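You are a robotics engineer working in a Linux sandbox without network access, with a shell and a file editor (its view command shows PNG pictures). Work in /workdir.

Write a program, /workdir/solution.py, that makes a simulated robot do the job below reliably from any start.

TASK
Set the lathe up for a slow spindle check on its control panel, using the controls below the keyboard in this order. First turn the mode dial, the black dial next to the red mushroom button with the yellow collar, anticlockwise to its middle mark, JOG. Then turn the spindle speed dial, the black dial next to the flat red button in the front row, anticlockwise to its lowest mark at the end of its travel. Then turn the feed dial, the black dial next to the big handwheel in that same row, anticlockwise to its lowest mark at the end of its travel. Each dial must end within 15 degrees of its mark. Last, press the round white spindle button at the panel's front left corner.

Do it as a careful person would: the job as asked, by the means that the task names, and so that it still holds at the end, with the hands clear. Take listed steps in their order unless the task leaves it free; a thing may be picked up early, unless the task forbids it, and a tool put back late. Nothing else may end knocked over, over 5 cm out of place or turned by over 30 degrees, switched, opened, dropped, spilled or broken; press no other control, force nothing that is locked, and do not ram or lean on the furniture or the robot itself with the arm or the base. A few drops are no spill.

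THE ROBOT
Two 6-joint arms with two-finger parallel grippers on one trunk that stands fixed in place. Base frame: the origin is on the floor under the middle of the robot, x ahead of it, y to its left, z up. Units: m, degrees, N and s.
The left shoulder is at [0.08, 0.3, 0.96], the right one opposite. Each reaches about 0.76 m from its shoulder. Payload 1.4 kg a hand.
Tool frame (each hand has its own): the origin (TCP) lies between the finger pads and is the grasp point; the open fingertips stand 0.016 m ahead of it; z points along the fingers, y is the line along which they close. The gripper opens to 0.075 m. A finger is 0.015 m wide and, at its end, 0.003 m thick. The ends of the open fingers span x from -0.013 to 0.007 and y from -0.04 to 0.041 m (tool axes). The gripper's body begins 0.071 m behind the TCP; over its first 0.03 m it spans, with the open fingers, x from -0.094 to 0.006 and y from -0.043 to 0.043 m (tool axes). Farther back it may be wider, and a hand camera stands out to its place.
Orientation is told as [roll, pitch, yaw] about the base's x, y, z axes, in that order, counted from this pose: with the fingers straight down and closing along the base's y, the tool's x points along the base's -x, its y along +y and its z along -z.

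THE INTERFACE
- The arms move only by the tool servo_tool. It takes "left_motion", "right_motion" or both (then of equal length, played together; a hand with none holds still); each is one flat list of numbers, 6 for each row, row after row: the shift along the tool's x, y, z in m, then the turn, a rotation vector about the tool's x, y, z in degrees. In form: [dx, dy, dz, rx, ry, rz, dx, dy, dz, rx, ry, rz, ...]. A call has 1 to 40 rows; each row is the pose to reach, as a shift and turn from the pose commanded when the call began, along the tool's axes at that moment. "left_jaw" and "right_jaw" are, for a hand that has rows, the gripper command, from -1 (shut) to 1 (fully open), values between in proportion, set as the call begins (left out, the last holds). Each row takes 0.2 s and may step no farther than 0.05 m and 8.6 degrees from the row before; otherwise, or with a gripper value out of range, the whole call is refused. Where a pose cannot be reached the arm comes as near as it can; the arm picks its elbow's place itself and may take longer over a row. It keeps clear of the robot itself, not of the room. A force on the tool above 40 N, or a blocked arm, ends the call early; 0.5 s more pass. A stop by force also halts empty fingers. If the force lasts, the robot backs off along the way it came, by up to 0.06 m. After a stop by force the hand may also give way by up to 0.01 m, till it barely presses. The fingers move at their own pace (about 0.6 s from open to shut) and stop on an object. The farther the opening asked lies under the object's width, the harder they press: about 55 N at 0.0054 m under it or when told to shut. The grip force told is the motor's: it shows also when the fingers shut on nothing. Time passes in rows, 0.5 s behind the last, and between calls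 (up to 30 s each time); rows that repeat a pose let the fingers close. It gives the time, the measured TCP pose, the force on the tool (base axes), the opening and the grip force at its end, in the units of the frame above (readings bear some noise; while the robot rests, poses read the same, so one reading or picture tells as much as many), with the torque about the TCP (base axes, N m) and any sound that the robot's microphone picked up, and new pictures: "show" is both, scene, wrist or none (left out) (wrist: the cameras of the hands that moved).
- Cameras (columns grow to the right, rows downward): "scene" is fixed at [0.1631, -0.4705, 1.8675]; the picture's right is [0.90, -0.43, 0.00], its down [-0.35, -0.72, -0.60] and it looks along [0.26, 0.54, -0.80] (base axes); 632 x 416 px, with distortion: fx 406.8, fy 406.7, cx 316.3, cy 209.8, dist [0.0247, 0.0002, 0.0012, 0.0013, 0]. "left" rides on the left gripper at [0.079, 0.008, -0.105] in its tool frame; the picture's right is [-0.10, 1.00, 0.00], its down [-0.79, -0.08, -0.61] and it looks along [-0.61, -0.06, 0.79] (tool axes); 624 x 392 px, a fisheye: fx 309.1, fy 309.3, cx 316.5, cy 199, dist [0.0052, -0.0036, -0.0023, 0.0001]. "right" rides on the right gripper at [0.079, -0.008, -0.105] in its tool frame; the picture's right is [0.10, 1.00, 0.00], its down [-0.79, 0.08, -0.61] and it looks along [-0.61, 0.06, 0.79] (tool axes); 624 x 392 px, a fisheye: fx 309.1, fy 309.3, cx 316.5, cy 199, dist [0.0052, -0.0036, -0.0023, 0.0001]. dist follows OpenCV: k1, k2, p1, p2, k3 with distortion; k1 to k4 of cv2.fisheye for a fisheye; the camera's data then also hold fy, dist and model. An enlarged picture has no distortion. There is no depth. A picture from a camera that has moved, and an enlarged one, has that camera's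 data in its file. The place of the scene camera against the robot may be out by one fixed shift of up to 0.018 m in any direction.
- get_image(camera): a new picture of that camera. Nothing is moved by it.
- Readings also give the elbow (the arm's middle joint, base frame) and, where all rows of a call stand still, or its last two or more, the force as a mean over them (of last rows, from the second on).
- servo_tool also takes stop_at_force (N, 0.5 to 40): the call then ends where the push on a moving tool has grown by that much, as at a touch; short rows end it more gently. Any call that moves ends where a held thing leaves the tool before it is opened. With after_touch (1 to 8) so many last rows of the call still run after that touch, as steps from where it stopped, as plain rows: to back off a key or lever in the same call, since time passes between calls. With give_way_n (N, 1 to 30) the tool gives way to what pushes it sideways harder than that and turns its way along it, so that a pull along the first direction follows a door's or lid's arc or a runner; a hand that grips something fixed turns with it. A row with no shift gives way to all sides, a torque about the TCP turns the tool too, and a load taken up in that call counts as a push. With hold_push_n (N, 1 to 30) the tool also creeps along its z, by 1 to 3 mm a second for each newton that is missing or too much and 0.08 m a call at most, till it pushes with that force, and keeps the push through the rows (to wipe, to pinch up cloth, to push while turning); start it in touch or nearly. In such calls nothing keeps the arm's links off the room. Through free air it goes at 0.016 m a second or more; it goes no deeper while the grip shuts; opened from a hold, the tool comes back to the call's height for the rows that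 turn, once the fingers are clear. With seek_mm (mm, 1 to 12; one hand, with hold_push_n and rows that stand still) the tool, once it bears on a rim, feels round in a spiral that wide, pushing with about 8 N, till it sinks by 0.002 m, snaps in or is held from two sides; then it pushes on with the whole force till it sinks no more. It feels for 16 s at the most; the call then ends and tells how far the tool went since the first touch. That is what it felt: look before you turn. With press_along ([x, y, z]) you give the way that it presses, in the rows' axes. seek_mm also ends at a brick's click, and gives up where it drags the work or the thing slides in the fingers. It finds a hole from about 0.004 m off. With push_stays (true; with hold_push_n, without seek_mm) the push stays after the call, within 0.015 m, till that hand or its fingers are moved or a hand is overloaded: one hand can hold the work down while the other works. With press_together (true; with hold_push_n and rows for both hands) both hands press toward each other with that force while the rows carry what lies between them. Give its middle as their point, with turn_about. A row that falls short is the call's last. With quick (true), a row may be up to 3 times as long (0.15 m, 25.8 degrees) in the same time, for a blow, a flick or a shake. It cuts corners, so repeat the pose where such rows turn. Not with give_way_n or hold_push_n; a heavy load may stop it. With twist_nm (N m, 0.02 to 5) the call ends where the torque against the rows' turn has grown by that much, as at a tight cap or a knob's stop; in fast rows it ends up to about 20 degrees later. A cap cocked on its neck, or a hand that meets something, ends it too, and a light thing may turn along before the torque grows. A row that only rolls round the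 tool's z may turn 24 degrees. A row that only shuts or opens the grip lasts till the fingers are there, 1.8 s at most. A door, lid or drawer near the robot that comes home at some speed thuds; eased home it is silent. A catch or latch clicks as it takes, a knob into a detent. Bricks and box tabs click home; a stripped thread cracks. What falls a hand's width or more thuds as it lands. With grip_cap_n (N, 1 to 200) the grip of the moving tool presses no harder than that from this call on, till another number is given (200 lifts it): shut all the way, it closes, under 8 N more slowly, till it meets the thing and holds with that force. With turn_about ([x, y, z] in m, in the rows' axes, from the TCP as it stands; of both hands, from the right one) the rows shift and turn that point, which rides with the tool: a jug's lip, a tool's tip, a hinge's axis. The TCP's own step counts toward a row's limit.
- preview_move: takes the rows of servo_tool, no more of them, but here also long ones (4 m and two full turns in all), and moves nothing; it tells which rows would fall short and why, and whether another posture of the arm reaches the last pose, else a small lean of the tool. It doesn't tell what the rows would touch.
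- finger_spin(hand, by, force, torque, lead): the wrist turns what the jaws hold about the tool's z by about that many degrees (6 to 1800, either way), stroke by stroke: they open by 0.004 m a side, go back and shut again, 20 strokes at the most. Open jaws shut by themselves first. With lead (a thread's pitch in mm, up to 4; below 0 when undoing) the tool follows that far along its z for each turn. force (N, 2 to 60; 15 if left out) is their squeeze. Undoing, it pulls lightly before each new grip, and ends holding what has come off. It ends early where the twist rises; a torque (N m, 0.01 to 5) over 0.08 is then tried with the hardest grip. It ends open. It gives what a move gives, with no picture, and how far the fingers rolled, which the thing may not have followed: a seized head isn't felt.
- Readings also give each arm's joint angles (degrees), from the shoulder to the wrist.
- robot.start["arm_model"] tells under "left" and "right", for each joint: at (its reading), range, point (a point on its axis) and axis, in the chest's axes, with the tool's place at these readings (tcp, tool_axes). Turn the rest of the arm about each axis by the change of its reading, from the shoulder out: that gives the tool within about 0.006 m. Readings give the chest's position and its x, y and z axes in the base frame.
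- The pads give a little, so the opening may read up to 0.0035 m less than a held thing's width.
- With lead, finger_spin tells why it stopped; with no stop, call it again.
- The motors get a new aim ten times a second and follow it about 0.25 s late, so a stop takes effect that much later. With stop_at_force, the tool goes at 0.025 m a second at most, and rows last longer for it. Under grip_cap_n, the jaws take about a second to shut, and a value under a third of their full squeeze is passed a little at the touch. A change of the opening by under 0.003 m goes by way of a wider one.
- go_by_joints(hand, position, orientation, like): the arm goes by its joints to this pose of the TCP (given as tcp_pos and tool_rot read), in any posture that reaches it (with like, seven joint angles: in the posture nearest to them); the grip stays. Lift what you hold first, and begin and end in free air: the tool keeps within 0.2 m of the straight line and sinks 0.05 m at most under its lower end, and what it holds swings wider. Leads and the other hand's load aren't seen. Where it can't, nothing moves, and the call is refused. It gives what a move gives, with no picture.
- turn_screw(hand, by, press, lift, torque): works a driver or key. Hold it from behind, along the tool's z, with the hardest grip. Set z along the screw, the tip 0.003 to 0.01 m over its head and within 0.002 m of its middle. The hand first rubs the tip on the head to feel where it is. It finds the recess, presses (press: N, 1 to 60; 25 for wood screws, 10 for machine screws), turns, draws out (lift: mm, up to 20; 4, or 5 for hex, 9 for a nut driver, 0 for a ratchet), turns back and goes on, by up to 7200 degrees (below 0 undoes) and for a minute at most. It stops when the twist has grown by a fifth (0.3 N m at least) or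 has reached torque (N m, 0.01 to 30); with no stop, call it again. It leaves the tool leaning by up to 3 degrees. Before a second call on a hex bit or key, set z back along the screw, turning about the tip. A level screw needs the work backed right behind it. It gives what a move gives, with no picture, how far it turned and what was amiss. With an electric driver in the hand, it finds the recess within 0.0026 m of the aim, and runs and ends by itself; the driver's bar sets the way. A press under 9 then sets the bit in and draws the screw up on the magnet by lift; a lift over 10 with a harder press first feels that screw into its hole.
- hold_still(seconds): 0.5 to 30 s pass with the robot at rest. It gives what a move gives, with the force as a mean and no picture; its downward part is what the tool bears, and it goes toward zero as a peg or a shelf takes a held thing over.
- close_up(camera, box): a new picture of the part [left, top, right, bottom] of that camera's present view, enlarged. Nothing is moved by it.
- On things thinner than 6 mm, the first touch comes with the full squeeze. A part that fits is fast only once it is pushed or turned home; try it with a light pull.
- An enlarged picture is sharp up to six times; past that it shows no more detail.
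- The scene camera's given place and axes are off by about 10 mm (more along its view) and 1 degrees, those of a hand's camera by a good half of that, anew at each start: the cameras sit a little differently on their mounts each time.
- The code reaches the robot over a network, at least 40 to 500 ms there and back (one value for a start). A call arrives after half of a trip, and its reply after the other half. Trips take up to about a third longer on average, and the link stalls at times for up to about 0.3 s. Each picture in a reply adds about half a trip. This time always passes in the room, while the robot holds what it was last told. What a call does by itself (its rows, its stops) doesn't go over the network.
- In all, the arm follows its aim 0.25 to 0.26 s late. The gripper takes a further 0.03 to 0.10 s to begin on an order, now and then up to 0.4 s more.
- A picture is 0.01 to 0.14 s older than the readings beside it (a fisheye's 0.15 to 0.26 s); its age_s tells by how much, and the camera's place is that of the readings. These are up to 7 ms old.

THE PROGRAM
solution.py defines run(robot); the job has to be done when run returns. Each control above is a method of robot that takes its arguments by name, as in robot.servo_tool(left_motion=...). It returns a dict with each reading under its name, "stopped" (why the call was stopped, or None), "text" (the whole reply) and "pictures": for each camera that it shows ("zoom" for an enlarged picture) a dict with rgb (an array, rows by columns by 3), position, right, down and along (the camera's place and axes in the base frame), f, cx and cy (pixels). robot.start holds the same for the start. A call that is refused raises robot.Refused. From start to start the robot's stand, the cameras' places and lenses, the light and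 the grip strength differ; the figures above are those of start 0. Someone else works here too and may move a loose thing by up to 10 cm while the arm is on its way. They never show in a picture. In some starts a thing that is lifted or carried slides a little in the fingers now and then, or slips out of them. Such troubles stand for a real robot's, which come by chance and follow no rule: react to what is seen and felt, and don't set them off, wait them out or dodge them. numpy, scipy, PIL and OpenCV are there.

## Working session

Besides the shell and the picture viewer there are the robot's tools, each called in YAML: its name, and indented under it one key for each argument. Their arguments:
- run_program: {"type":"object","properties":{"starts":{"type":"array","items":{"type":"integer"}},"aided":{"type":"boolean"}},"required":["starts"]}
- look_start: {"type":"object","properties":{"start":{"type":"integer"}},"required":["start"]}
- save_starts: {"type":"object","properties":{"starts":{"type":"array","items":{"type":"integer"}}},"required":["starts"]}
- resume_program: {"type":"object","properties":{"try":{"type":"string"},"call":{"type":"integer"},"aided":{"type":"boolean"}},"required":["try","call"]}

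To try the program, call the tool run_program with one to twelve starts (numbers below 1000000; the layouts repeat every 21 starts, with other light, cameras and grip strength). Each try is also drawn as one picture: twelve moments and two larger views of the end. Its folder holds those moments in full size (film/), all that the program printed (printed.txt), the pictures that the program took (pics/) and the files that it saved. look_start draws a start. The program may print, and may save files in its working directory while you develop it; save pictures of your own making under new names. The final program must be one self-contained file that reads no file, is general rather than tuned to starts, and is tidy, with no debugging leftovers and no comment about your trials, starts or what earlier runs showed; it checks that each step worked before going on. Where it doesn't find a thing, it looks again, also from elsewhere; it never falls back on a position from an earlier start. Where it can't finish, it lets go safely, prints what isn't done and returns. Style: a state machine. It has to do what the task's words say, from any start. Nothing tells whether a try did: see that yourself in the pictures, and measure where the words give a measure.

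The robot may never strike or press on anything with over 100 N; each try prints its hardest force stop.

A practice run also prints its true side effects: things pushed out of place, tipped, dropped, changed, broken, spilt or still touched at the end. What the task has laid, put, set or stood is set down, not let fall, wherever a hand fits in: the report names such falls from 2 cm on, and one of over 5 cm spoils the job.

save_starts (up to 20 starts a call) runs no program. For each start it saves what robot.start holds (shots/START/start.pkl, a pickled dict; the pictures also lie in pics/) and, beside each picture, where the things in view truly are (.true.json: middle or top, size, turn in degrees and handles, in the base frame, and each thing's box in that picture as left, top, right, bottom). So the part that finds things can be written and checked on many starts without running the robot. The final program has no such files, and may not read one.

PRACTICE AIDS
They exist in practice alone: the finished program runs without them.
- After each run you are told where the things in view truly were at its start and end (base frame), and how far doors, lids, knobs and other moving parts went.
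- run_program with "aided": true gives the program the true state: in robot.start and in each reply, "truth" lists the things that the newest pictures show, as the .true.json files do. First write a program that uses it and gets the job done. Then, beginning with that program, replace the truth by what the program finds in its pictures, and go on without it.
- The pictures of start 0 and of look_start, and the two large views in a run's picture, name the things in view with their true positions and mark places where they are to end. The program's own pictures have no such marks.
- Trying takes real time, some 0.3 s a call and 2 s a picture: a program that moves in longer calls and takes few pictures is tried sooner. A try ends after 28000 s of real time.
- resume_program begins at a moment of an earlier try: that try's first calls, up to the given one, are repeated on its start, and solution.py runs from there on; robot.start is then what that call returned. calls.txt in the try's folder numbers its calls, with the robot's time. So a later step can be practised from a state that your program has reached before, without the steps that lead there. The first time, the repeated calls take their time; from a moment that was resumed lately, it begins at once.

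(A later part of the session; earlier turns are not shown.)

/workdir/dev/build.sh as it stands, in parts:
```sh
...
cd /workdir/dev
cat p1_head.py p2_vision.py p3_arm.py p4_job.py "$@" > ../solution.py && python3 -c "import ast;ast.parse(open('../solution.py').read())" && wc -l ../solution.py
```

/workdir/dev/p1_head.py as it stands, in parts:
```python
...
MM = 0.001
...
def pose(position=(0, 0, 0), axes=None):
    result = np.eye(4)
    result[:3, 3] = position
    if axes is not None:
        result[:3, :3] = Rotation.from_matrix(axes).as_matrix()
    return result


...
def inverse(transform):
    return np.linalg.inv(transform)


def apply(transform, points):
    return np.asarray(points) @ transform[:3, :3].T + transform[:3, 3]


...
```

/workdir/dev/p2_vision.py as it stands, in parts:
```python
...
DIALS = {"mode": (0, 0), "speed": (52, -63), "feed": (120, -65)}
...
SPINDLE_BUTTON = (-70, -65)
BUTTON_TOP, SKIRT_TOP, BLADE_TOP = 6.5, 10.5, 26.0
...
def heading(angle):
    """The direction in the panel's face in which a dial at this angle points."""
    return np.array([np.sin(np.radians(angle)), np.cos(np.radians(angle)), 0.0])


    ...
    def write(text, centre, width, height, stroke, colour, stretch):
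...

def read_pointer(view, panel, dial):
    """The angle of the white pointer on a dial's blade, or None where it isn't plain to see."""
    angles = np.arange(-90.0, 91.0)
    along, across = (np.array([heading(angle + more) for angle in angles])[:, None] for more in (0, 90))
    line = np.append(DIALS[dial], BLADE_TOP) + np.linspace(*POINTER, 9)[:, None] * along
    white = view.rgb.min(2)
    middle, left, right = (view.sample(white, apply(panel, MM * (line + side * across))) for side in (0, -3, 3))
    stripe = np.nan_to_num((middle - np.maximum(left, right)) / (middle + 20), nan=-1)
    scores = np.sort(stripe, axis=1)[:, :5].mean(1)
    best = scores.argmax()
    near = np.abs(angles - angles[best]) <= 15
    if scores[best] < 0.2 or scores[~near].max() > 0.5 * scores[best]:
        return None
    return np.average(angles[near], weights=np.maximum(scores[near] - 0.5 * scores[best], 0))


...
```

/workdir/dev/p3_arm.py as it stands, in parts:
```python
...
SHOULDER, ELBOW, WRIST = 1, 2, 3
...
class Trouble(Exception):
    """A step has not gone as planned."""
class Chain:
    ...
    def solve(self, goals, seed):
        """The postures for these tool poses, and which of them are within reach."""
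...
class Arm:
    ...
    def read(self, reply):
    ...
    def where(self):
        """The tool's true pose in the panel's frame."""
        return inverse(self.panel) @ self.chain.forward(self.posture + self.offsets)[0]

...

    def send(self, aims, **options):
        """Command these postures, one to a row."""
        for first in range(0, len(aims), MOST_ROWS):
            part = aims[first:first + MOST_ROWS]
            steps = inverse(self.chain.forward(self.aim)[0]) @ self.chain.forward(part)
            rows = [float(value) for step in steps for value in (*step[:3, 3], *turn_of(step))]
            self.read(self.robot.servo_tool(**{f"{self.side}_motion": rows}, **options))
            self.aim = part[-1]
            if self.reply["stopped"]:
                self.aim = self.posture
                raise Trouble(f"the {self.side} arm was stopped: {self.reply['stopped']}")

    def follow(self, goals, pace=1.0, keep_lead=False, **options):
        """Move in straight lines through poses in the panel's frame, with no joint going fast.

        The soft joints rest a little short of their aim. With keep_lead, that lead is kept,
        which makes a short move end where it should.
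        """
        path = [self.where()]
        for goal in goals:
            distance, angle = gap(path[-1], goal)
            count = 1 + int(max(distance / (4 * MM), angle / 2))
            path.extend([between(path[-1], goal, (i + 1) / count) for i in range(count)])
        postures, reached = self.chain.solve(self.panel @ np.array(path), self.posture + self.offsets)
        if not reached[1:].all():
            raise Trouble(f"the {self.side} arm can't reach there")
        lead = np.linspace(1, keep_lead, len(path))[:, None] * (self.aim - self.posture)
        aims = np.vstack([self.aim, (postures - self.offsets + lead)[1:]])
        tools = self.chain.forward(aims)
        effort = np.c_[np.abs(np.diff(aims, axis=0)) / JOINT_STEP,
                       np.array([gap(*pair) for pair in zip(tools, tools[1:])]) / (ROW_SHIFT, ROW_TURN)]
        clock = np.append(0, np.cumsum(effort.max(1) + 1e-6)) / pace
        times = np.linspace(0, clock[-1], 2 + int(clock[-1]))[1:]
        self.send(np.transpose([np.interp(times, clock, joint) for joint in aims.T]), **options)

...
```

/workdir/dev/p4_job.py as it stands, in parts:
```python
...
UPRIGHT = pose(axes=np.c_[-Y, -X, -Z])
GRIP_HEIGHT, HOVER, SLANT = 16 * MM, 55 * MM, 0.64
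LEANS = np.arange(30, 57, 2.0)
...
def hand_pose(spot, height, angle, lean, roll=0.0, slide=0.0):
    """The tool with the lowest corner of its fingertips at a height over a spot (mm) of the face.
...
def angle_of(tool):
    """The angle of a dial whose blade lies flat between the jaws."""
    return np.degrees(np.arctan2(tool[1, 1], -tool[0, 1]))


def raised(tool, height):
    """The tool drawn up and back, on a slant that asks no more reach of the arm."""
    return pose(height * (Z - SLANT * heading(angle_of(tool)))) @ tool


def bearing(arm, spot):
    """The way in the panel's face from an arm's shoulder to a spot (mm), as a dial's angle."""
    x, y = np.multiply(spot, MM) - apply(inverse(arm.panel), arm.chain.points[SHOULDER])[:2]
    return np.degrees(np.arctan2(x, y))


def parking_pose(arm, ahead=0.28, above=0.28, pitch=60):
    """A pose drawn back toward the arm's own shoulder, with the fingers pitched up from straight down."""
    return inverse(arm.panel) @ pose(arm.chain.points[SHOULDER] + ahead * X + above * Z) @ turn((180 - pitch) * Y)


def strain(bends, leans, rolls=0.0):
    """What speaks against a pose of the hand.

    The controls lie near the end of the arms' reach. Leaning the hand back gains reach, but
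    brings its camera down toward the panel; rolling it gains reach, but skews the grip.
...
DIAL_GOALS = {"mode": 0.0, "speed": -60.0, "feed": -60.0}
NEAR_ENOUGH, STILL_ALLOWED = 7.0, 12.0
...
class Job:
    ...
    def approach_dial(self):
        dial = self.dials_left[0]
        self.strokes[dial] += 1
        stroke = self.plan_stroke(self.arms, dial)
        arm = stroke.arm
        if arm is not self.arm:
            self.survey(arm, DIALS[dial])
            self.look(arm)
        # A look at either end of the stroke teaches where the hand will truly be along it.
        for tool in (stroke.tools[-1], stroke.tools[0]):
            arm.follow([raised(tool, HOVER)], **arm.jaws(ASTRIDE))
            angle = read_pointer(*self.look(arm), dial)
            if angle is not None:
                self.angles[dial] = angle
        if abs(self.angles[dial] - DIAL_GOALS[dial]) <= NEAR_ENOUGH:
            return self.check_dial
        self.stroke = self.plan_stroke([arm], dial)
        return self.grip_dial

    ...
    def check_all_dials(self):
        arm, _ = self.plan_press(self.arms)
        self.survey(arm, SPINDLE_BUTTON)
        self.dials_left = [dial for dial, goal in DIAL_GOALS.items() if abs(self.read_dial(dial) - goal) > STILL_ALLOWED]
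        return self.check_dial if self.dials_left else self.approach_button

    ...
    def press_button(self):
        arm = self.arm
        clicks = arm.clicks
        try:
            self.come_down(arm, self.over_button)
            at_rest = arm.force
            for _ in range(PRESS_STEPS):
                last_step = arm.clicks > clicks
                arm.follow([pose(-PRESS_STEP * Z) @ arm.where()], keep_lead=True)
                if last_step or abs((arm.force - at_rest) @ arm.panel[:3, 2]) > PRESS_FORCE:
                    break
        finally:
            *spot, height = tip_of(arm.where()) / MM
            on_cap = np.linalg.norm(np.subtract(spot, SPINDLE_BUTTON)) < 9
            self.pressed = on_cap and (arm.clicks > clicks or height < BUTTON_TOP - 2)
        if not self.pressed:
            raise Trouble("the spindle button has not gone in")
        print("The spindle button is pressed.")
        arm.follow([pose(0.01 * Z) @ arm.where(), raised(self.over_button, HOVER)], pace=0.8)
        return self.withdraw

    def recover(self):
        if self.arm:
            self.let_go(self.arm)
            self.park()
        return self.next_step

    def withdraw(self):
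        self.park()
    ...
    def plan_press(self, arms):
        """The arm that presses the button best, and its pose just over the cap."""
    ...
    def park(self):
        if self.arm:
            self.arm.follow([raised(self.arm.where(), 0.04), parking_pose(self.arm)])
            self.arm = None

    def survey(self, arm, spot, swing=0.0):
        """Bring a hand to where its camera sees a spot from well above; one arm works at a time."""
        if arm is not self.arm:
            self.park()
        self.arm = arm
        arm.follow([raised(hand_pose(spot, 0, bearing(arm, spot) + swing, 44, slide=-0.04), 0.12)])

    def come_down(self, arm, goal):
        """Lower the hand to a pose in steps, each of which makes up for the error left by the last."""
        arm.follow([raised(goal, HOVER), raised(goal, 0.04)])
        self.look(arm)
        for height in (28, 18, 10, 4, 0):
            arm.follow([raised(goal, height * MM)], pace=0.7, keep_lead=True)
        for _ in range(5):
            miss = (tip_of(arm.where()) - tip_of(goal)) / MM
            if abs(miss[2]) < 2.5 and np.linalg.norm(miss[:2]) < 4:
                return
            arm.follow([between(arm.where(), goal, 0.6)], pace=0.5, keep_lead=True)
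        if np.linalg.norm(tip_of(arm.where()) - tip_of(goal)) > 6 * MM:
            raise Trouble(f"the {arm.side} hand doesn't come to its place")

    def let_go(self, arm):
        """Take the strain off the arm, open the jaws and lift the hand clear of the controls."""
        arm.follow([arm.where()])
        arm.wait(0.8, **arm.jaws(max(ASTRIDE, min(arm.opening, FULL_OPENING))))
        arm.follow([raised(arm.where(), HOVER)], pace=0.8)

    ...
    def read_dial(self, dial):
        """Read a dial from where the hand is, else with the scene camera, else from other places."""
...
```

```bash
cd /workdir; cut -c1-230 runs/011_start1/log.txt | tail -n 70
```

```text
   GOAL [-0.3  0.5 16.0]
54.3 l n2 tip [-23.3 -14.0  57.3] az 60.5 elb 47 lead [-0.1  0.4 -0.4 -0.2 -0.1  0.4] F [-3.0 -4.3 -1.8] Mz -0.02 w 30.4 0.0
55.7 l n3 tip [-23.3 -13.9  57.4] az 60.5 elb 47 lead [-0.1  0.4 -0.3 -0.3 -0.1  0.4] F [-3.7 -6.1 -1.2] Mz -0.00 w 30.4 0.0
   LOOK seen [-23.2 -13.9  56.8] surprise [ 0.1  0.0 -0.5] [ 0.0  0.1 -0.1] left [ 0.0 -0.1 -0.0] off [0.5 0.3 0.5 0.9 1.2 1.1] fit 70 0.67
57.9 l n2 tip [-15.9  -9.5  45.5] az 60.0 elb 47 lead [-0.3  1.0 -1.2  0.2 -0.2  0.3] F [1.4 2.7 1.1] Mz -0.11 w 30.4 0.1
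59.0 l n2 tip [-10.9  -6.4  31.3] az 60.2 elb 45 lead [-0.2  1.1 -1.8  0.4 -0.1  0.2] F [-3.7 -6.7 -2.0] Mz 0.03 w 30.4 0.0
60.2 l n2 tip [-4.2  1.0 29.6] az 59.9 elb 41 lead [-0.1  0.2  0.3 -0.2  0.1  0.1] F [-3.9 -6.8 -1.2] Mz -0.01 w 30.4 0.1
61.2 l n1 tip [-3.3  0.1 24.0] az 60.1 elb 42 lead [-0.0  0.5  0.4 -0.3  0.2  0.1] F [1.8 3.3 2.7] Mz 0.02 w 30.4 0.1
62.1 l n1 tip [ 0.6 -2.0 13.1] az 60.1 elb 42 lead [-0.3  0.6 -0.3  0.0 -0.2  0.1] F [1.7 3.7 1.4] Mz -0.07 w 30.4 0.0
63.1 l n1 tip [-0.7 -0.9 12.3] az 60.0 elb 42 lead [-0.2  0.7 -0.9  0.3 -0.3 -0.0] F [-3.9 -6.6 -1.6] Mz 0.01 w 30.4 0.0
64.1 l n1 tip [-0.2  1.3 16.6] az 59.8 elb 41 lead [-0.2  0.6 -0.3  0.2 -0.4 -0.1] F [-5.6 -7.0 -1.9] Mz 0.03 w 30.4 0.0
   MISS [0.0 0.9 0.6]
67.2 l n7 tip [ 0.1  1.4 16.5] az 60.2 elb 40 lead [-0.0  0.2  0.5 -0.4  0.3 -0.2] F [-5.1 -5.8  2.9] Mz 0.04 w 12.5 28.6
71.4 l n17 tip [ 0.8  0.4 18.6] az 1.6 elb 42 lead [ 0.1  0.5 -0.4  0.4  0.9  1.9] F [-2.3 -1.3  1.1] Mz -0.06 w 13.5 33.3 heard: click
72.4 l n1 tip [ 0.7  0.7 18.7] az 1.9 elb 42 lead [-0.0 -0.1  0.0  0.2 -0.1  0.5] F [1.9 2.4 2.1] Mz -0.04 w 13.4 32.7
74.2 l n4 tip [ 0.7  0.1 17.8] az 1.8 elb 41 lead [-0.0 -0.1  0.1 -0.1 -0.0  0.2] F [-2.8 -2.7 -0.9] Mz -0.03 w 29.5 0.0
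76.0 l n5 tip [  1.9 -35.7  66.9] az 2.0 elb 45 lead [ 0.1 -0.1 -1.3  1.3  0.3  0.1] F [6.3 5.9 1.1] Mz -0.04 w 29.5 0.1
77.3 l n3 tip [  2.0 -35.8  66.8] az 2.1 elb 46 lead [ 0.1  0.0 -1.4  1.5  0.4  0.1] F [5.5 5.3 1.5] Mz -0.02 w 29.5 0.0
   TRUTH {'mode': 60.1, 'speed': 120.0, 'feed': 60.0, 'button': -0.0}
   LOOK seen [  2.0 -35.8  65.8] surprise [-0.1 -0.1 -1.1] [ 0.1 -0.2  0.0] left [-0.0 -0.1 -0.2] off [0.3 0.6 0.3 0.6 0.9 1.2] fit 78 0.59
   POINTER mode -2.2 cam [ -12.8 -178.1   62.4]
The mode dial is at its mark, within 2 degrees.
79.7 l n3 tip [  1.9 -35.9  66.0] az 2.0 elb 45 lead [ 0.1 -0.1 -1.3  1.3  0.3  0.0] F [5.3 4.7 1.0] Mz -0.02 w 29.5 0.0
   LOOK seen [  2.0 -35.9  65.8] surprise [ 0.0 -0.1 -0.3] [ 0.0 -0.1 -0.1] left [ 0.0 -0.1 -0.2] off [0.3 0.6 0.3 0.6 0.8 1.3] fit 78 0.59
   POINTER speed 60.1 cam [ -12.8 -178.2   62.4]
   PLAN left speed 60 0 cost 6.3 lean 54 roll [  2.0   0.0   0.0   0.0  -4.0 -10.0 -14.0] slide 0 bend [29.4 33.3 34.5 31.8 29.1 29.2 25.7]
   PLAN right speed 60 0 cost 3.7 lean 48 roll [14.0  8.0  2.0  0.0  0.0  0.0  0.0] slide 4 bend [30.2 33.0 35.5 45.1 53.5 58.8 61.7]
90.5 l n35 tip [-358.1 -125.8  161.3] az 12.5 elb 73 lead [-0.2 -0.3 -0.4  0.7 -0.3 -0.5] F [ 0.3 -0.6 -1.8] Mz 0.06 w 29.5 0.0
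93.6 r n12 tip [  77.4 -178.8  124.6] az -10.4 elb 92 lead [ 0.2  0.4  0.5 -0.9 -0.4 -0.4] F [ 1.6 -1.5  0.7] Mz 0.02 w 75.0 0.1
95.0 r n3 tip [  77.4 -178.9  124.5] az -10.4 elb 92 lead [ 0.2  0.5  0.5 -0.9 -0.4 -0.4] F [1.1 0.2 1.2] Mz -0.02 w 75.0 0.1
   LOOK seen [  72.7 -176.2  121.6] surprise [-4.7  2.7 -2.9] [-0.6 -2.3  2.5] left [-0.0  0.0  0.0] off [ 0.6  0.4  0.1  0.4  0.2 -2.7] fit 88 0.87
100.0 r n9 tip [ 54.2 -98.7  69.5] az -0.2 elb 84 lead [ 0.2  0.6 -0.7 -0.5  0.3  0.3] F [ 2.4 -2.2  0.4] Mz 0.08 w 30.4 0.0
101.3 r n3 tip [ 54.1 -98.6  69.7] az -0.3 elb 84 lead [ 0.3  0.6 -0.7 -0.6  0.5  0.3] F [ 1.5 -3.9 -1.8] Mz 0.11 w 30.4 0.1
   LOOK seen [ 56.2 -99.4  69.3] surprise [ 2.1 -0.8 -0.4] [-0.3 -0.1  0.2] left [ 0.1 -0.1  0.0] off [-0.0  0.6  0.3  0.2 -0.6 -3.2] fit 86 0.83
   POINTER speed 60.3 cam [  68.8 -232.8   95.1]
107.7 r n23 tip [ 25.3 -77.8  72.2] az 60.0 elb 33 lead [ 0.2  0.4 -0.3  0.1  0.4  0.2] F [ 6.3 -9.8 -2.5] Mz 0.07 w 30.4 0.1
109.0 r n3 tip [ 25.4 -77.7  73.1] az 60.1 elb 32 lead [ 0.2  0.3  0.2 -0.3  0.5  0.1] F [ 2.9 -4.0 -1.8] Mz 0.01 w 30.4 0.1
   LOOK seen [ 25.0 -77.0  72.0] surprise [-0.4  0.8 -1.1] [-0.5  0.7  0.0] left [-0.0  0.1 -0.0] off [-0.3  0.3  0.6 -0.4 -1.1 -3.9] fit 90 0.81
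   POINTER speed 60.7 cam [ -82.2 -158.4   94.6]
   PLAN right speed 61 0 cost 3.1 lean 48 roll [12.0  6.0  0.0  0.0  0.0  0.0  0.0] slide 4 bend [28.7 32.2 35.5 48.2 56.1 61.0 63.7]
   GOAL [ 55.0 -60.1  16.1]
Trouble in grip_dial: the right arm can't reach there.
111.8 r n1 tip [ 25.5 -76.8  72.3] az 60.2 elb 33 lead [ 0.1  0.4 -0.6  0.5  0.1  0.2] F [-0.5  1.8 -0.6] Mz -0.04 w 30.4 0.0
113.4 r n4 tip [ 25.6 -76.9  72.2] az 60.3 elb 33 lead [ 0.1  0.2 -0.4  0.3 -0.0  0.1] F [-0.5  0.2 -0.9] Mz 0.01 w 30.4 0.0
Trouble in recover: the right arm can't reach there.
114.4 r n1 tip [ 25.7 -77.8  68.7] az 60.2 elb 34 lead [ 0.0  0.1 -1.0  0.5  0.0  0.1] F [-3.7  5.2  1.4] Mz -0.04 w 30.4 0.0
116.0 r n4 tip [ 25.7 -77.8  68.7] az 60.2 elb 34 lead [ 0.0  0.1 -1.0  0.5  0.0  0.1] F [-2.1  4.8  1.1] Mz 0.02 w 30.4 0.0
Trouble in recover: the right arm can't reach there.
117.1 r n1 tip [ 26.7 -79.0  66.0] az 60.3 elb 34 lead [ 0.1  0.1 -0.6  0.1 -0.0 -0.1] F [-3.9  6.7  1.4] Mz -0.06 w 30.4 0.1
118.7 r n4 tip [ 25.9 -79.3  65.8] az 60.2 elb 35 lead [ 0.0  0.2 -1.0  0.3 -0.0 -0.1] F [-0.7  1.5  0.4] Mz 0.02 w 30.4 0.1
Trouble in recover: the right arm can't reach there.
119.7 r n1 tip [ 26.9 -79.5  66.6] az 60.3 elb 34 lead [ 0.1 -0.0  0.3 -0.3 -0.0  0.0] F [-2.7  4.2  2.1] Mz -0.02 w 30.4 0.1
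121.3 r n4 tip [ 26.1 -79.8  66.5] az 60.2 elb 34 lead [-0.0  0.1  0.1 -0.2 -0.0  0.1] F [-1.2  1.0  0.2] Mz -0.05 w 30.4 0.2
Trouble in recover: the right arm can't reach there.
122.3 r n1 tip [ 25.5 -80.0  66.3] az 60.2 elb 34 lead [-0.1 -0.1  0.1 -0.1 -0.1 -0.1] F [-2.5  5.8  1.5] Mz 0.03 w 30.4 0.0
123.8 r n4 tip [ 25.5 -79.9  66.2] az 60.1 elb 35 lead [-0.0  0.1 -0.3  0.3  0.0  0.1] F [-1.4  3.7  0.5] Mz 0.02 w 30.4 0.1
Trouble in recover: the right arm can't reach there.
124.8 r n1 tip [ 25.5 -80.0  66.1] az 60.1 elb 35 lead [ 0.0  0.0 -0.1  0.1  0.0  0.0] F [-1.2  3.6  1.4] Mz 0.02 w 30.4 0.0
126.4 r n4 tip [ 25.5 -80.1  66.1] az 60.1 elb 35 lead [-0.0  0.1 -0.1  0.1 -0.0 -0.0] F [-1.6  2.6  1.9] Mz 0.00 w 30.4 0.1
Trouble in recover: the right arm can't reach there.
127.4 r n1 tip [ 25.5 -80.1  66.1] az 60.1 elb 35 lead [0.0 0.0 0.0 0.0 0.0 0.0] F [-0.8  3.4  1.4] Mz 0.02 w 30.4 0.1
128.9 r n4 tip [ 25.5 -80.1  66.0] az 60.2 elb 34 lead [-0.0 -0.3  0.5 -0.4 -0.0 -0.1] F [-1.3  3.7  2.0] Mz 0.04 w 30.4 0.1
Trouble in recover: the right arm can't reach there.
129.9 r n1 tip [ 25.5 -80.1  66.0] az 60.2 elb 34 lead [0.0 0.0 0.0 0.0 0.0 0.0] F [-1.6  3.6  0.6] Mz -0.03 w 30.4 0.0
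131.5 r n4 tip [ 25.5 -80.2  65.9] az 60.2 elb 35 lead [-0.0  0.0 -0.1  0.0 -0.0 -0.0] F [-2.0  4.1  0.7] Mz 0.03 w 30.4 0.0
Trouble in recover: the right arm can't reach there.
132.5 r n1 tip [ 25.5 -80.2  65.9] az 60.2 elb 35 lead [0.0 0.0 0.0 0.0 0.0 0.0] F [-2.2  3.0  1.1] Mz 0.03 w 30.4 0.0
134.1 r n4 tip [ 25.5 -80.2  65.9] az 60.2 elb 35 lead [0.0 0.0 0.0 0.0 0.0 0.0] F [-1.8  2.7  0.3] Mz 0.02 w 30.4 0.1
Trouble in recover: the right arm can't reach there.
Not done: the speed dial is not set; the feed dial is not set; the spindle button is not pressed; a hand is still over the panel.
```

```bash
cd /workdir; grep -nE "POINTER|TRUTH|PLAN|^[A-Z]|MISS|GOAL" runs/011_start3/log.txt | cut -c1-200; echo; grep -nE "POINTER|TRUTH|PLAN|^[A-Z]|MISS|GOAL" runs/011_start7/log.txt | cut -c1-200
```

```text
1:   TRUTH {'mode': 120.0, 'speed': 120.0, 'feed': 60.0, 'button': -0.0}
6:   POINTER mode 60.1 cam [-529.7   62.5  778.1]
7:   PLAN left mode 60 0 cost 1.3 lean 52 roll [ 0.0  0.0  0.0  0.0  0.0  0.0 -2.0] slide 4 bend [32.6 40.4 44.3 45.2 43.3 38.1 31.3]
8:   PLAN right mode impossible
15:   POINTER mode 60.9 cam [ -15.7 -170.9   85.6]
19:   POINTER mode 59.4 cam [-155.9  -76.9   88.8]
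20:   PLAN left mode 59 0 cost 1.3 lean 52 roll [ 0.0  0.0  0.0  0.0  0.0 -2.0] slide 4 bend [36.3 43.7 46.4 45.2 39.9 31.3]
21:   GOAL [ 3.4  2.0 16.0]
30:   MISS [ 0.0 -0.0 -1.2]
37:   TRUTH {'mode': 60.1, 'speed': 120.0, 'feed': 60.0, 'button': -0.0}
39:   POINTER mode 1.0 cam [ -17.8 -173.1   72.7]
40:The mode dial is at its mark, within 1 degrees.
43:   POINTER speed 60.7 cam [ -17.7 -173.1   73.0]
44:   PLAN left speed 61 0 cost 1.3 lean 50 roll [ 0.0  0.0  0.0  0.0  0.0  0.0 -6.0] slide 4 bend [42.0 46.2 47.6 46.4 42.3 34.2 32.6]
45:   PLAN right speed 61 0 cost 5.0 lean 46 roll [16.0 10.0  4.0  0.0  0.0  0.0  0.0] slide 4 bend [26.8 29.0 30.5 37.0 47.7 54.2 58.0]
49:   POINTER speed 60.3 cam [  34.6 -235.5   89.2]
53:   POINTER speed 59.9 cam [-104.6 -137.1   94.7]
54:   PLAN left speed 60 -0 cost 1.3 lean 50 roll [ 0.0  0.0  0.0  0.0  0.0 -6.0] slide 4 bend [42.5 46.8 47.3 44.1 35.8 32.1]
55:   GOAL [ 55.5 -61.0  16.0]
64:   MISS [ 0.6 -0.0  0.5]
71:   TRUTH {'mode': 60.1, 'speed': 60.1, 'feed': 60.0, 'button': -0.0}
73:   POINTER speed 0.4 cam [  33.2 -235.8   81.6]
74:   PLAN left speed 0 -20 cost 45.5 lean 52 roll [ -4.0 -10.0 -16.0] slide 4 bend [34.1 31.5 28.4]
75:   PLAN right speed 0 -60 cost 0.3 lean 44 roll [ 0.0  0.0  0.0  0.0  0.0  0.0 -2.0] slide 4 bend [53.9 55.6 55.3 52.9 48.2 40.4 32.5]
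83:   POINTER speed 0.2 cam [ 192.2 -137.7  113.1]
87:   POINTER speed -0.7 cam [  63.5 -223.4  106.4]
88:   PLAN right speed -1 -60 cost 0.1 lean 42 roll [0.0 0.0 0.0 0.0 0.0 0.0] slide 4 bend [56.1 57.3 56.1 52.1 44.9 32.6]
89:   GOAL [ 51.9 -59.0  16.0]
98:   MISS [-0.4  0.0  0.5]
105:   TRUTH {'mode': 60.1, 'speed': 0.9, 'feed': 60.0, 'button': -0.0}
107:   POINTER speed -58.5 cam [ 190.7 -136.2  104.9]
108:The speed dial is at its mark, within 2 degrees.
111:   POINTER feed 0.6 cam [ 190.8 -136.2  105.1]
112:   PLAN left feed impossible
113:   PLAN right feed 1 -60 cost 0.1 lean 42 roll [0.0 0.0 0.0 0.0 0.0 0.0 0.0] slide 4 bend [62.9 63.4 62.1 59.1 54.0 46.3 34.5]
117:   POINTER feed 0.3 cam [ 263.5 -137.3  115.6]
121:   POINTER feed 0.5 cam [ 130.4 -224.3  108.1]
122:   PLAN right feed 1 -60 cost 0.1 lean 42 roll [0.0 0.0 0.0 0.0 0.0 0.0 0.0] slide 4 bend [63.1 63.5 62.2 59.1 54.0 46.4 34.7]
123:   GOAL [120.0 -61.0  16.0]
132:   MISS [ 0.1 -0.2  0.3]
139:   TRUTH {'mode': 60.1, 'speed': 0.9, 'feed': 0.6, 'button': -0.0}
141:   POINTER feed -57.7 cam [ 259.1 -138.1  104.4]
142:The feed dial is at its mark, within 2 degrees.
147:   POINTER mode 1.2 cam [-241.4 -258.5  155.8]
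150:   POINTER speed -55.3 cam [-241.4 -258.5  155.4]
153:   POINTER feed 64.2 cam [-241.8 -258.1  155.5]
156:   POINTER feed 64.3 cam [-241.7 -258.3  155.3]
157:   PLAN left feed 64 2 cost 7.4 lean 56 roll [  2.0   0.0   0.0   0.0  -4.0  -8.0 -14.0] slide -0 bend [30.3 34.9 36.6 34.2 31.3 27.2 25.9]
158:   PLAN right feed 64 2 cost 1.7 lean 42 roll [10.0  4.0  0.0  0.0  0.0  0.0  0.0] slide 4 bend [32.0 31.7 37.2 48.4 55.6 60.2 62.7]
166:   POINTER feed -59.5 cam [ 125.5 -226.2  112.2]
167:Trouble in approach_dial: the right arm can't reach there.
172:   POINTER feed -59.5 cam [-529.8   62.6  778.1]
173:The feed dial is at its mark, within 0 degrees.
177:   POINTER mode 0.5 cam [-241.0 -259.5  154.2]
180:   POINTER speed -55.2 cam [-241.0 -259.1  153.8]
183:   POINTER feed 66.1 cam [-240.7 -259.4  154.0]
186:   POINTER feed 65.0 cam [-240.6 -259.1  154.0]
187:   PLAN left feed 65 3 cost 7.3 lean 56 roll [  2.0   0.0   0.0   0.0  -2.0  -8.0 -14.0] slide 0 bend [29.7 34.7 36.6 34.4 29.5 27.7 26.4]
188:   PLAN right feed 65 3 cost 1.8 lean 42 roll [10.0  4.0  0.0  0.0  0.0  0.0  0.0] slide 4 bend [30.4 30.4 36.3 48.0 55.5 60.2 62.8]
196:   POINTER feed -59.6 cam [ 125.7 -225.5  111.1]
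197:Trouble in approach_dial: the right arm can't reach there.
202:   POINTER feed -59.6 cam [-529.8   62.6  778.0]
203:The feed dial is at its mark, within 0 degrees.
207:   POINTER mode 0.8 cam [-241.9 -258.9  155.8]
210:   POINTER speed -55.2 cam [-241.9 -258.4  155.2]
213:   POINTER feed 65.3 cam [-241.9 -258.8  155.5]
216:   POINTER feed 64.8 cam [-241.4 -258.9  155.3]
217:   PLAN left feed 65 2 cost 7.4 lean 56 roll [  2.0   0.0   0.0   0.0  -4.0  -8.0 -14.0] slide -0 bend [29.7 34.6 36.4 34.2 31.4 27.4 26.1]
218:   PLAN right feed 65 2 cost 1.8 lean 42 roll [10.0  4.0  0.0  0.0  0.0  0.0  0.0] slide 4 bend [30.9 30.8 36.6 48.2 55.5 60.2 62.8]
226:   POINTER feed -59.6 cam [ 125.7 -225.6  111.8]
227:Trouble in approach_dial: the right arm can't reach there.
232:   POINTER feed -59.6 cam [-529.8   62.6  778.1]
233:The feed dial is at its mark, within 0 degrees.
237:   POINTER mode 0.4 cam [-241.2 -259.2  155.8]
240:   POINTER speed -55.8 cam [-241.0 -259.4  155.6]
243:   POINTER feed None cam [-241.2 -259.3  155.6]
244:   POINTER feed -59.5 cam [-529.7   62.6  778.2]
248:   GOAL [-70.0 -65.0  12.5]
257:   MISS [-0.2 -1.0 -0.9]
264:The spindle button is pressed.
267:The lathe is set up for the spindle check.

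1:   TRUTH {'mode': 120.0, 'speed': 120.0, 'feed': 60.0, 'button': -0.0}
6:   POINTER mode 60.5 cam [-638.9 -112.1  756.4]
7:   PLAN left mode 60 0 cost 10.8 lean 56 roll [ 14.0  10.0   4.0  -6.0 -10.0 -14.0 -16.0] slide 0 bend [21.4 20.7 18.1 20.0 22.3 23.4 17.8]
8:   PLAN right mode impossible
15:   POINTER mode 60.6 cam [ -22.4 -175.6   69.4]
19:   POINTER mode 59.8 cam [-157.6  -77.3   80.1]
20:   PLAN left mode 60 0 cost 7.2 lean 56 roll [  8.0   2.0   0.0  -2.0  -8.0 -14.0] slide -0 bend [27.2 29.2 31.2 29.3 28.0 26.8]
21:   GOAL [-0.3  0.6 16.0]
30:   MISS [1.1 1.6 2.1]
37:   TRUTH {'mode': 60.5, 'speed': 120.0, 'feed': 60.0, 'button': -0.0}
39:   POINTER mode 0.7 cam [ -17.1 -173.7   65.8]
40:The mode dial is at its mark, within 1 degrees.
43:   POINTER speed 62.2 cam [ -17.5 -174.3   65.6]
44:   PLAN left speed 62 1 cost 7.0 lean 56 roll [  4.0   0.0   0.0   0.0  -4.0  -8.0 -14.0] slide 4 bend [30.0 32.9 34.6 32.4 29.8 26.3 25.8]
45:   PLAN right speed 62 1 cost 4.2 lean 50 roll [14.0  8.0  0.0  0.0  0.0  0.0  0.0] slide 4 bend [28.1 33.2 32.8 47.1 55.5 60.6 63.3]
53:   POINTER speed 60.5 cam [  67.2 -252.7   90.1]
54:Trouble in approach_dial: the right arm can't reach there.
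59:   POINTER speed 60.8 cam [-639.0 -112.2  756.3]
60:   PLAN left speed 61 0 cost 7.2 lean 56 roll [  2.0   0.0   0.0   0.0  -2.0  -8.0 -14.0] slide 0 bend [32.2 36.1 37.3 34.7 29.8 28.1 27.1]
61:   PLAN right speed 61 0 cost 3.8 lean 48 roll [14.0  8.0  2.0  0.0  0.0  0.0  0.0] slide 4 bend [29.5 32.0 34.4 43.8 52.1 57.1 59.7]
68:   POINTER speed 61.2 cam [  66.8 -249.8   98.2]
72:   POINTER speed 60.7 cam [ -98.7 -165.5   93.9]
73:   PLAN right speed 61 0 cost 3.8 lean 48 roll [14.0  8.0  2.0  0.0  0.0  0.0  0.0] slide 4 bend [29.6 32.2 34.6 44.0 52.3 57.3 60.0]
74:   GOAL [ 54.9 -60.0  16.1]
87:   MISS [-0.6  0.7  0.1]
94:   TRUTH {'mode': 60.5, 'speed': 61.1, 'feed': 60.0, 'button': -0.0}
96:   POINTER speed 0.4 cam [  63.7 -241.4   96.2]
97:   PLAN left speed 0 -10 cost 64.2 lean 56 roll [-12.0 -16.0] slide -4 bend [24.6 13.2]
98:   PLAN right speed 0 -60 cost 0.8 lean 48 roll [ 0.0  0.0  0.0  0.0  0.0  0.0 -4.0] slide 4 bend [60.1 60.7 59.2 55.5 49.2 39.1 32.6]
102:   POINTER speed 2.2 cam [ 212.5 -146.4  102.5]
106:   POINTER speed 0.8 cam [  67.7 -243.9   94.7]
107:   PLAN right speed 1 -60 cost 0.8 lean 48 roll [ 0.0  0.0  0.0  0.0  0.0  0.0 -4.0] slide 4 bend [60.0 60.6 59.2 55.6 49.3 39.1 32.4]
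108:   GOAL [ 52.1 -59.0  16.0]
117:   MISS [ 0.7  0.1 -0.3]
124:   TRUTH {'mode': 60.5, 'speed': 0.4, 'feed': 60.0, 'button': -0.0}
126:   POINTER speed -56.9 cam [ 211.6 -146.1   89.6]
127:The speed dial is at its mark, within 3 degrees.
130:   POINTER feed 0.3 cam [ 211.7 -146.1   89.8]
131:   PLAN left feed impossible
132:   PLAN right feed 0 -60 cost 1.1 lean 48 roll [ 0.0  0.0  0.0  0.0  0.0  0.0 -6.0] slide 4 bend [63.6 63.1 60.5 55.7 47.9 35.4 32.5]
136:   POINTER feed -0.9 cam [ 283.0 -146.6  104.9]
140:   POINTER feed 0.1 cam [ 135.5 -244.4   93.9]
141:   PLAN right feed 0 -60 cost 1.1 lean 48 roll [ 0.0  0.0  0.0  0.0  0.0  0.0 -6.0] slide 4 bend [63.7 63.1 60.5 55.7 48.1 35.7 32.9]
142:   GOAL [120.0 -61.0  16.0]
151:   MISS [-1.2 -0.3 -0.8]
158:   TRUTH {'mode': 60.5, 'speed': 0.4, 'feed': 0.4, 'button': -0.0}
160:   POINTER feed -57.5 cam [ 277.9 -149.5   90.0]
161:The feed dial is at its mark, within 3 degrees.
166:   POINTER mode 1.2 cam [-248.3 -247.7  155.5]
169:   POINTER speed -56.2 cam [-248.1 -247.9  155.3]
172:   POINTER feed None cam [-247.9 -247.9  155.5]
173:   POINTER feed -59.7 cam [-638.9 -112.1  756.3]
177:   GOAL [-70.0 -65.0  12.5]
187:   MISS [0.6 1.4 2.1]
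193:The spindle button is pressed.
196:The lathe is set up for the spindle check.
```

```bash
cd /workdir/dev; cp -r /workdir/dev /tmp/dev_bak1; grep -l "out of reach" ../runs/01*/log.txt; grep -h "out of reach" ../runs/0*/printed.txt | head -3 | cut -c1-400
python3 - <<'E'
import re
p=open('p3_arm.py').read()
p=p.replace('''        postures, reached = self.chain.solve(self.panel @ np.array(path), self.posture + self.offsets)
        if not reached[1:].all():
            raise Trouble(f"the {self.side} arm can't reach there")
        lead =''','''        postures = self.postures_for(np.array(path))
        lead =''')
p=p.replace('''    def send(self, aims, **options):''','''    def postures_for(self, goals):
        """The true postures for these poses; one that is just too far is drawn in toward the shoulder."""
        goals = self.panel @ goals
        for _ in range(8):
            postures, reached = self.chain.solve(goals, self.posture + self.offsets)
            if reached.all():
                return postures
            inward = self.chain.points[SHOULDER] - goals[~reached, :3, 3]
            goals[~reached, :3, 3] += 2 * MM * inward / np.linalg.norm(inward, axis=1)[:, None]
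        raise Trouble(f"the {self.side} arm can't reach there")

    def send(self, aims, **options):''')
p=p.replace('''            self.aim = part[-1]
            if self.reply["stopped"]:
                self.aim = self.posture
''','''            fell_short = self.reply["stopped"] or "out of reach" in self.reply["text"]
            self.aim = self.posture if fell_short else part[-1]
            if self.reply["stopped"]:
''')
open('p3_arm.py','w').write(p)

p=open('p4_job.py').read()
p=p.replace('''GRIP_HEIGHT, HOVER, SLANT = 16 * MM, 55 * MM, 0.64''','''GRIP_HEIGHT, CLEAR, HOVER, SLANT = 16 * MM, 18 * MM, 55 * MM, 0.64''')
old=p[p.index('def raised('):p.index('def parking_pose')]
new='''def bearing(arm, spot):
    """The way in the panel's face from an arm's shoulder to a spot (mm), as a dial's angle."""
    x, y = np.multiply(spot, MM) - apply(inverse(arm.panel), arm.chain.points[SHOULDER])[:2]
    return np.degrees(np.arctan2(x, y))


def raised(arm, tool, height):
    """The tool drawn up and back: along the blade till it is clear of it, then toward the shoulder."""
    wrist = apply(tool, -0.2 * Z)[:2] / MM
    low = min(height, CLEAR)
    back = low * heading(angle_of(tool)) + (height - low) * heading(bearing(arm, wrist))
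    return pose(height * Z - SLANT * back) @ tool


'''
p=p.replace(old,new)
p=p.replace('raised(tool, HOVER)','raised(arm, tool, HOVER)').replace('raised(self.over_button, HOVER)','raised(arm, self.over_button, HOVER)')
p=p.replace('raised(self.arm.where(), 0.04)','raised(self.arm, self.arm.where(), 0.04)').replace('raised(hand_pose(','raised(arm, hand_pose(')
p=p.replace('''        arm.follow([raised(goal, HOVER), raised(goal, 0.04)])''','''        arm.follow([raised(arm, goal, HOVER), raised(arm, goal, 0.04)])''')
p=p.replace('''        for height in (28, 18, 10, 4, 0):
            arm.follow([raised(goal, height * MM)], pace=0.7, keep_lead=True)''','''        for height in (28 * MM, CLEAR, 10 * MM, 4 * MM, 0):
            arm.follow([raised(arm, goal, height)], pace=0.7, keep_lead=True)''')
p=p.replace('''        arm.follow([raised(arm.where(), HOVER)], pace=0.8)''','''        arm.follow([raised(arm, arm.where(), height) for height in (CLEAR, HOVER)], pace=0.8)''')
p=p.replace('''        arm, _ = self.plan_press(self.arms)
        self.survey(arm, SPINDLE_BUTTON)
        self.dials_left = [dial for dial, goal in DIAL_GOALS.items() if abs(self.read_dial(dial) - goal) > STILL_ALLOWED]
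''','''        self.park()
        errors = {dial: abs(self.read_dial(dial) - goal) for dial, goal in DIAL_GOALS.items()}
        self.dials_left = [dial for dial, error in errors.items() if error > STILL_ALLOWED]
''')
open('p4_job.py','w').write(p)

p=open('p2_vision.py').read()
p=p.replace('''    angles = np.arange(-90.0, 91.0)
    along, across''','''    eye = inverse(panel)[:3, 3] / MM - np.append(DIALS[dial], BLADE_TOP)
    pixels_per_mm = view.lens[0, 0] * eye[2] / (eye @ eye)
    if pixels_per_mm < 0.6:
        return None
    angles = np.arange(-90.0, 91.0)
    along, across''')
p=p.replace('\n\n\n\n\ndef read_pointer','\n\n\ndef read_pointer')
open('p2_vision.py','w').write(p)
E
grep -n "raised(" p4_job.py; cat build.sh; cat t9.py | head -40
```

```text
    ["left hand out of reach, approached as far as the arm can: row 6 (row 6: the arm can't take that pose from this posture; short by 0.02 m and 1.0 degrees)", "left joints allow a turn about the tool's z of: [110.0, -120.0]"]
    ["left hand out of reach, approached as far as the arm can: row 1 (row 1: the arm can't take that pose from this posture; short by 0.006 m and 0.0 degrees)", "left joints allow a turn about the tool's z of: [110.0, -120.0]"]
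    ["left hand out of reach, approached as far as the arm can: row 1 (row 1: the arm can't take that pose from this posture; short by 0.007 m and 0.0 degrees)", "left joints allow a turn about the tool's z of: [110.0, -120.0]"]
40:def raised(arm, tool, height):
185:            arm.follow([raised(arm, tool, HOVER)], **arm.jaws(ASTRIDE))
222:        arm.follow([raised(arm, tool, HOVER)], grip_cap_n=GRIP_FORCE, **arm.jaws(0))
245:        arm.follow([pose(0.01 * Z) @ arm.where(), raised(arm, self.over_button, HOVER)], pace=0.8)
281:            self.arm.follow([raised(self.arm, self.arm.where(), 0.04), parking_pose(self.arm)])
289:        arm.follow([raised(arm, hand_pose(spot, 0, bearing(arm, spot) + swing, 44, slide=-0.04), 0.12)])
293:        arm.follow([raised(arm, goal, HOVER), raised(arm, goal, 0.04)])
296:            arm.follow([raised(arm, goal, height)], pace=0.7, keep_lead=True)
309:        arm.follow([raised(arm, arm.where(), height) for height in (CLEAR, HOVER)], pace=0.8)
#!/bin/bash
cd /workdir/dev
cat p1_head.py p2_vision.py p3_arm.py p4_job.py "$@" > ../solution.py && python3 -c "import ast;ast.parse(open('../solution.py').read())" && wc -l ../solution.py
exec(open('../solution.py').read())
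import kin,sys
class R: pass
for s in (0,1,2):
    d,t=kin.load(s); r=R(); r.start=d
    for side in('left','right'):
        a=Arm(r,side); a.panel=pose(t['mode dial']['pivot'],kin.PR)
        print(s,side,a.chain.straight,Job.bearing(None,a,(0,0)),Job.bearing(None,a,SPINDLE_BUTTON))
        for dial,f,l in(('mode',60,0),('speed',60,-60),('speed',0,-60),('feed',0,-60)):
            st=Stroke(a,dial,f,l)
        # clearance of the raising path
        j=Job.__new__(Job); path=[a.where(),j.parking_pose(a,0.26,0.08,30),j.parking_pose(a)]
        P=np.array([between(p,q,k/6) for p,q in zip(path,path[1:]) for k in range(7)])
        q,ok=a.chain.solve(a.panel@P,a.posture)
        if s==0:
            L=a.chain.links(q)
            for i in range(len(P)): print('    ',ok[i],q[i],'tcp',P[i,:3,3]/MM,'wrist',apply(inverse(a.panel)@L[i,3],a.chain.points[3])/MM,'C',apply(inverse(a.panel)@L[i,5],a.chain.points[5])/MM)
```

```bash
cd /workdir; grep -l "out of reach" runs/0*/printed.txt; f=$(grep -l "out of reach" runs/0*/printed.txt | head -1); grep -n -B3 -A4 "out of reach" $f | cut -c1-330 | head -40; ls $(dirname $f); head -c 1500 $(dirname $f)/calls.txt
```

```text
runs/005_start14/printed.txt
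runs/009_start14/printed.txt
3-up2 t 5.3 err [-0.7  3.  -1.3] [-0.2 -0.4  0.5] F [-2.8, 0.8, -5.1] M [-0.01, -0.07, 0.08] q [5.7, 4.9, 0.0, 49.1, 65.7, 86.6, -1.8] w 0.075 0.0 None
4-    ["left joints allow a turn about the tool's z of: [120.0, -120.0]"]
5-look t 7.3 err [-22.   45.6 -10.5] [-2.3  3.9  1. ] F [1.1, -0.6, 1.1] M [-0.03, 0.1, -0.01] q [29.2, 31.1, 0.0, 17.0, 66.3, 108.5, -1.7] w 0.075 0.1 None
6:    ["left hand out of reach, approached as far as the arm can: row 6 (row 6: the arm can't take that pose from this posture; short by 0.02 m and 1.0 degrees)", "left joints allow a turn about the tool's z of: [110.0, -120.0]"]
7-look_s0 t 8.2 err [-40.8  89.5 -19.8] [-4.5  7.   2. ] F [2.5, -1.0, 1.2] M [-0.01, 0.09, -0.01] q [29.3, 31.1, 0.0, 17.5, 64.9, 108.9, -2.1] w 0.075 0.2 None
8:    ["left hand out of reach, approached as far as the arm can: row 1 (row 1: the arm can't take that pose from this posture; short by 0.006 m and 0.0 degrees)", "left joints allow a turn about the tool's z of: [110.0, -120.0]"]
9-look_s1 t 9.0 err [-61.9 131.6 -14.5] [-8.   7.7  2.6] F [-2.2, 1.9, -1.6] M [-0.13, -0.1, -0.02] q [29.7, 30.4, 0.0, 17.0, 63.5, 109.1, -2.1] w 0.075 0.0 None
10:    ["left hand out of reach, approached as far as the arm can: row 1 (row 1: the arm can't take that pose from this posture; short by 0.007 m and 0.0 degrees)", "left joints allow a turn about the tool's z of: [110.0, -120.0]"]
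11-hover30 t 10.9 err [-77.1 121.7 -50. ] [-5.5 11.1  3.2] F [-0.6, 0.1, -2.9] M [0.04, 0.03, 0.01] q [17.5, 4.3, 0.0, 79.7, 30.9, 97.4, -1.5] w 0.075 0.0 None
12-    ["left joints allow a turn about the tool's z of: [110.0, -120.0]"]
13-hover30_s0 t 14.9 err [-58.  130.2 -54.7] [-5.7 11.5  3.2] F [5.8, -2.6, 1.2] M [0.03, 0.09, 0.0] q [28.1, 43.4, 0.0, 19.0, 43.3, 107.3, -7.5] w 0.075 0.1 None
14-    ["left joints allow a turn about the tool's z of: [110.0, -120.0]"]
--
17-hover0 t 18.5 err [-79.2 117.2 -50. ] [-5.7 10.7  2.4] F [-2.7, 0.7, -5.2] M [0.01, -0.04, -0.01] q [25.7, 8.9, 0.0, 79.4, 29.9, 128.1, 21.1] w 0.075 0.0 None
18-    ["left joints allow a turn about the tool's z of: [140.0, -90.0]"]
19-hover0_s0 t 22.4 err [-65.1 131.4 -55.5] [-5.8 11.2  3. ] F [6.2, -2.5, 1.0] M [0.02, 0.06, -0.05] q [33.1, 47.8, 0.0, 19.0, 38.6, 137.0, 11.4] w 0.075 0.1 None
20:    ['left hand out of reach, approached as far as the arm can: row 16 (row 16: the arm is stretched; short by 0.005 m and 0.0 degrees)', "left joints allow a turn about the tool's z of: [0.0, 0.0]"]
21-hover0_s1 t 23.8 err [-66.9 134.5 -33.8] [-7.2  8.8  2.8] F [-3.5, 3.2, -1.8] M [-0.11, -0.1, -0.05] q [35.3, 46.4, 0.0, 17.5, 38.3, 138.7, 11.1] w 0.075 0.1 None
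22-    ["left joints allow a turn about the tool's z of: [0.0, -100.0]"]
23-hover30 t 25.9 err [-78.9 120.6 -50.5] [-6.6 10.2  3.2] F [-1.2, 0.7, -5.2] M [-0.08, -0.13, 0.07] q [16.8, 3.4, 0.0, 85.9, 24.4, 96.4, -1.0] w 0.075 0.0 None
24-    ["left joints allow a turn about the tool's z of: [110.0, -120.0]"]
25-hover60 t 28.0 err [-83.5 121.7 -37.7] [-7.1  9.1  3.1] F [-3.2, -0.4, -4.4] M [-0.03, -0.06, 0.06] q [7.6, 5.4, 0.0, 80.2, 30.8, 64.0, -23.3] w 0.0298 0.1 None
26-    ["left joints allow a turn about the tool's z of: [90.0, -140.0]"]
27-hover60_s0 t 31.8 err [-76.4 137.3 -44.6] [-7.1 10.8  2.9] F [-0.1, 0.9, 0.4] M [-0.02, 0.07, -0.04] q [20.2, 44.4, 0.0, 16.3, 51.6, 75.8, -27.6] w 0.0298 0.1 None
28:    ['left hand out of reach, approached as far as the arm can: row 16 (row 16: the arm is stretched; short by 0.006 m and 0.0 degrees)', "left joints allow a turn about the tool's z of: [10.0, 0.0]"]
29-hover60_s1 t 33.0 err [-74.  136.8 -39. ] [-7.3  9.7  2.8] F [2.8, -0.4, 1.5] M [0.04, 0.07, -0.03] q [22.7, 42.6, 0.0, 18.8, 48.4, 78.9, -27.6] w 0.0298 0.0 None
30-    ["left joints allow a turn about the tool's z of: [90.0, 0.0]"]
31-away t 36.1 err [-74.1 132.5 -44.4] [-6.6 10.5  3. ] F [-5.7, 0.7, -7.1] M [0.0, -0.09, 0.03] q [10.8, 7.4, 0.0, 62.2, 47.0, 75.1, -15.9] w 0.0001 41.1 None
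32-    ["left joints allow a turn about the tool's z of: [100.0, -130.0]"]
calls.txt
film
film.png
log.pkl
pics
printed.txt
solution.py
1 0.2 s close_up
2 0.3 s close_up
3 0.5 s close_up
4 0.7 s close_up
5 0.8 s close_up
6 2.9 s servo_tool
7 5.3 s servo_tool
8 7.3 s servo_tool
9 8.2 s servo_tool
10 9.0 s servo_tool
11 9.2 s close_up
12 10.9 s servo_tool
13 14.9 s servo_tool
14 16.4 s servo_tool
15 18.5 s servo_tool
16 22.4 s servo_tool
17 23.8 s servo_tool
18 25.9 s servo_tool
19 28.0 s servo_tool
20 31.8 s servo_tool
21 33.0 s servo_tool
22 33.2 s close_up
23 33.4 s close_up
24 36.1 s servo_tool
25 36.2 s close_up
26 36.4 s close_up
```

```bash
cd /workdir/dev; ./build.sh shim.py
```

```text
1021 ../solution.py
```

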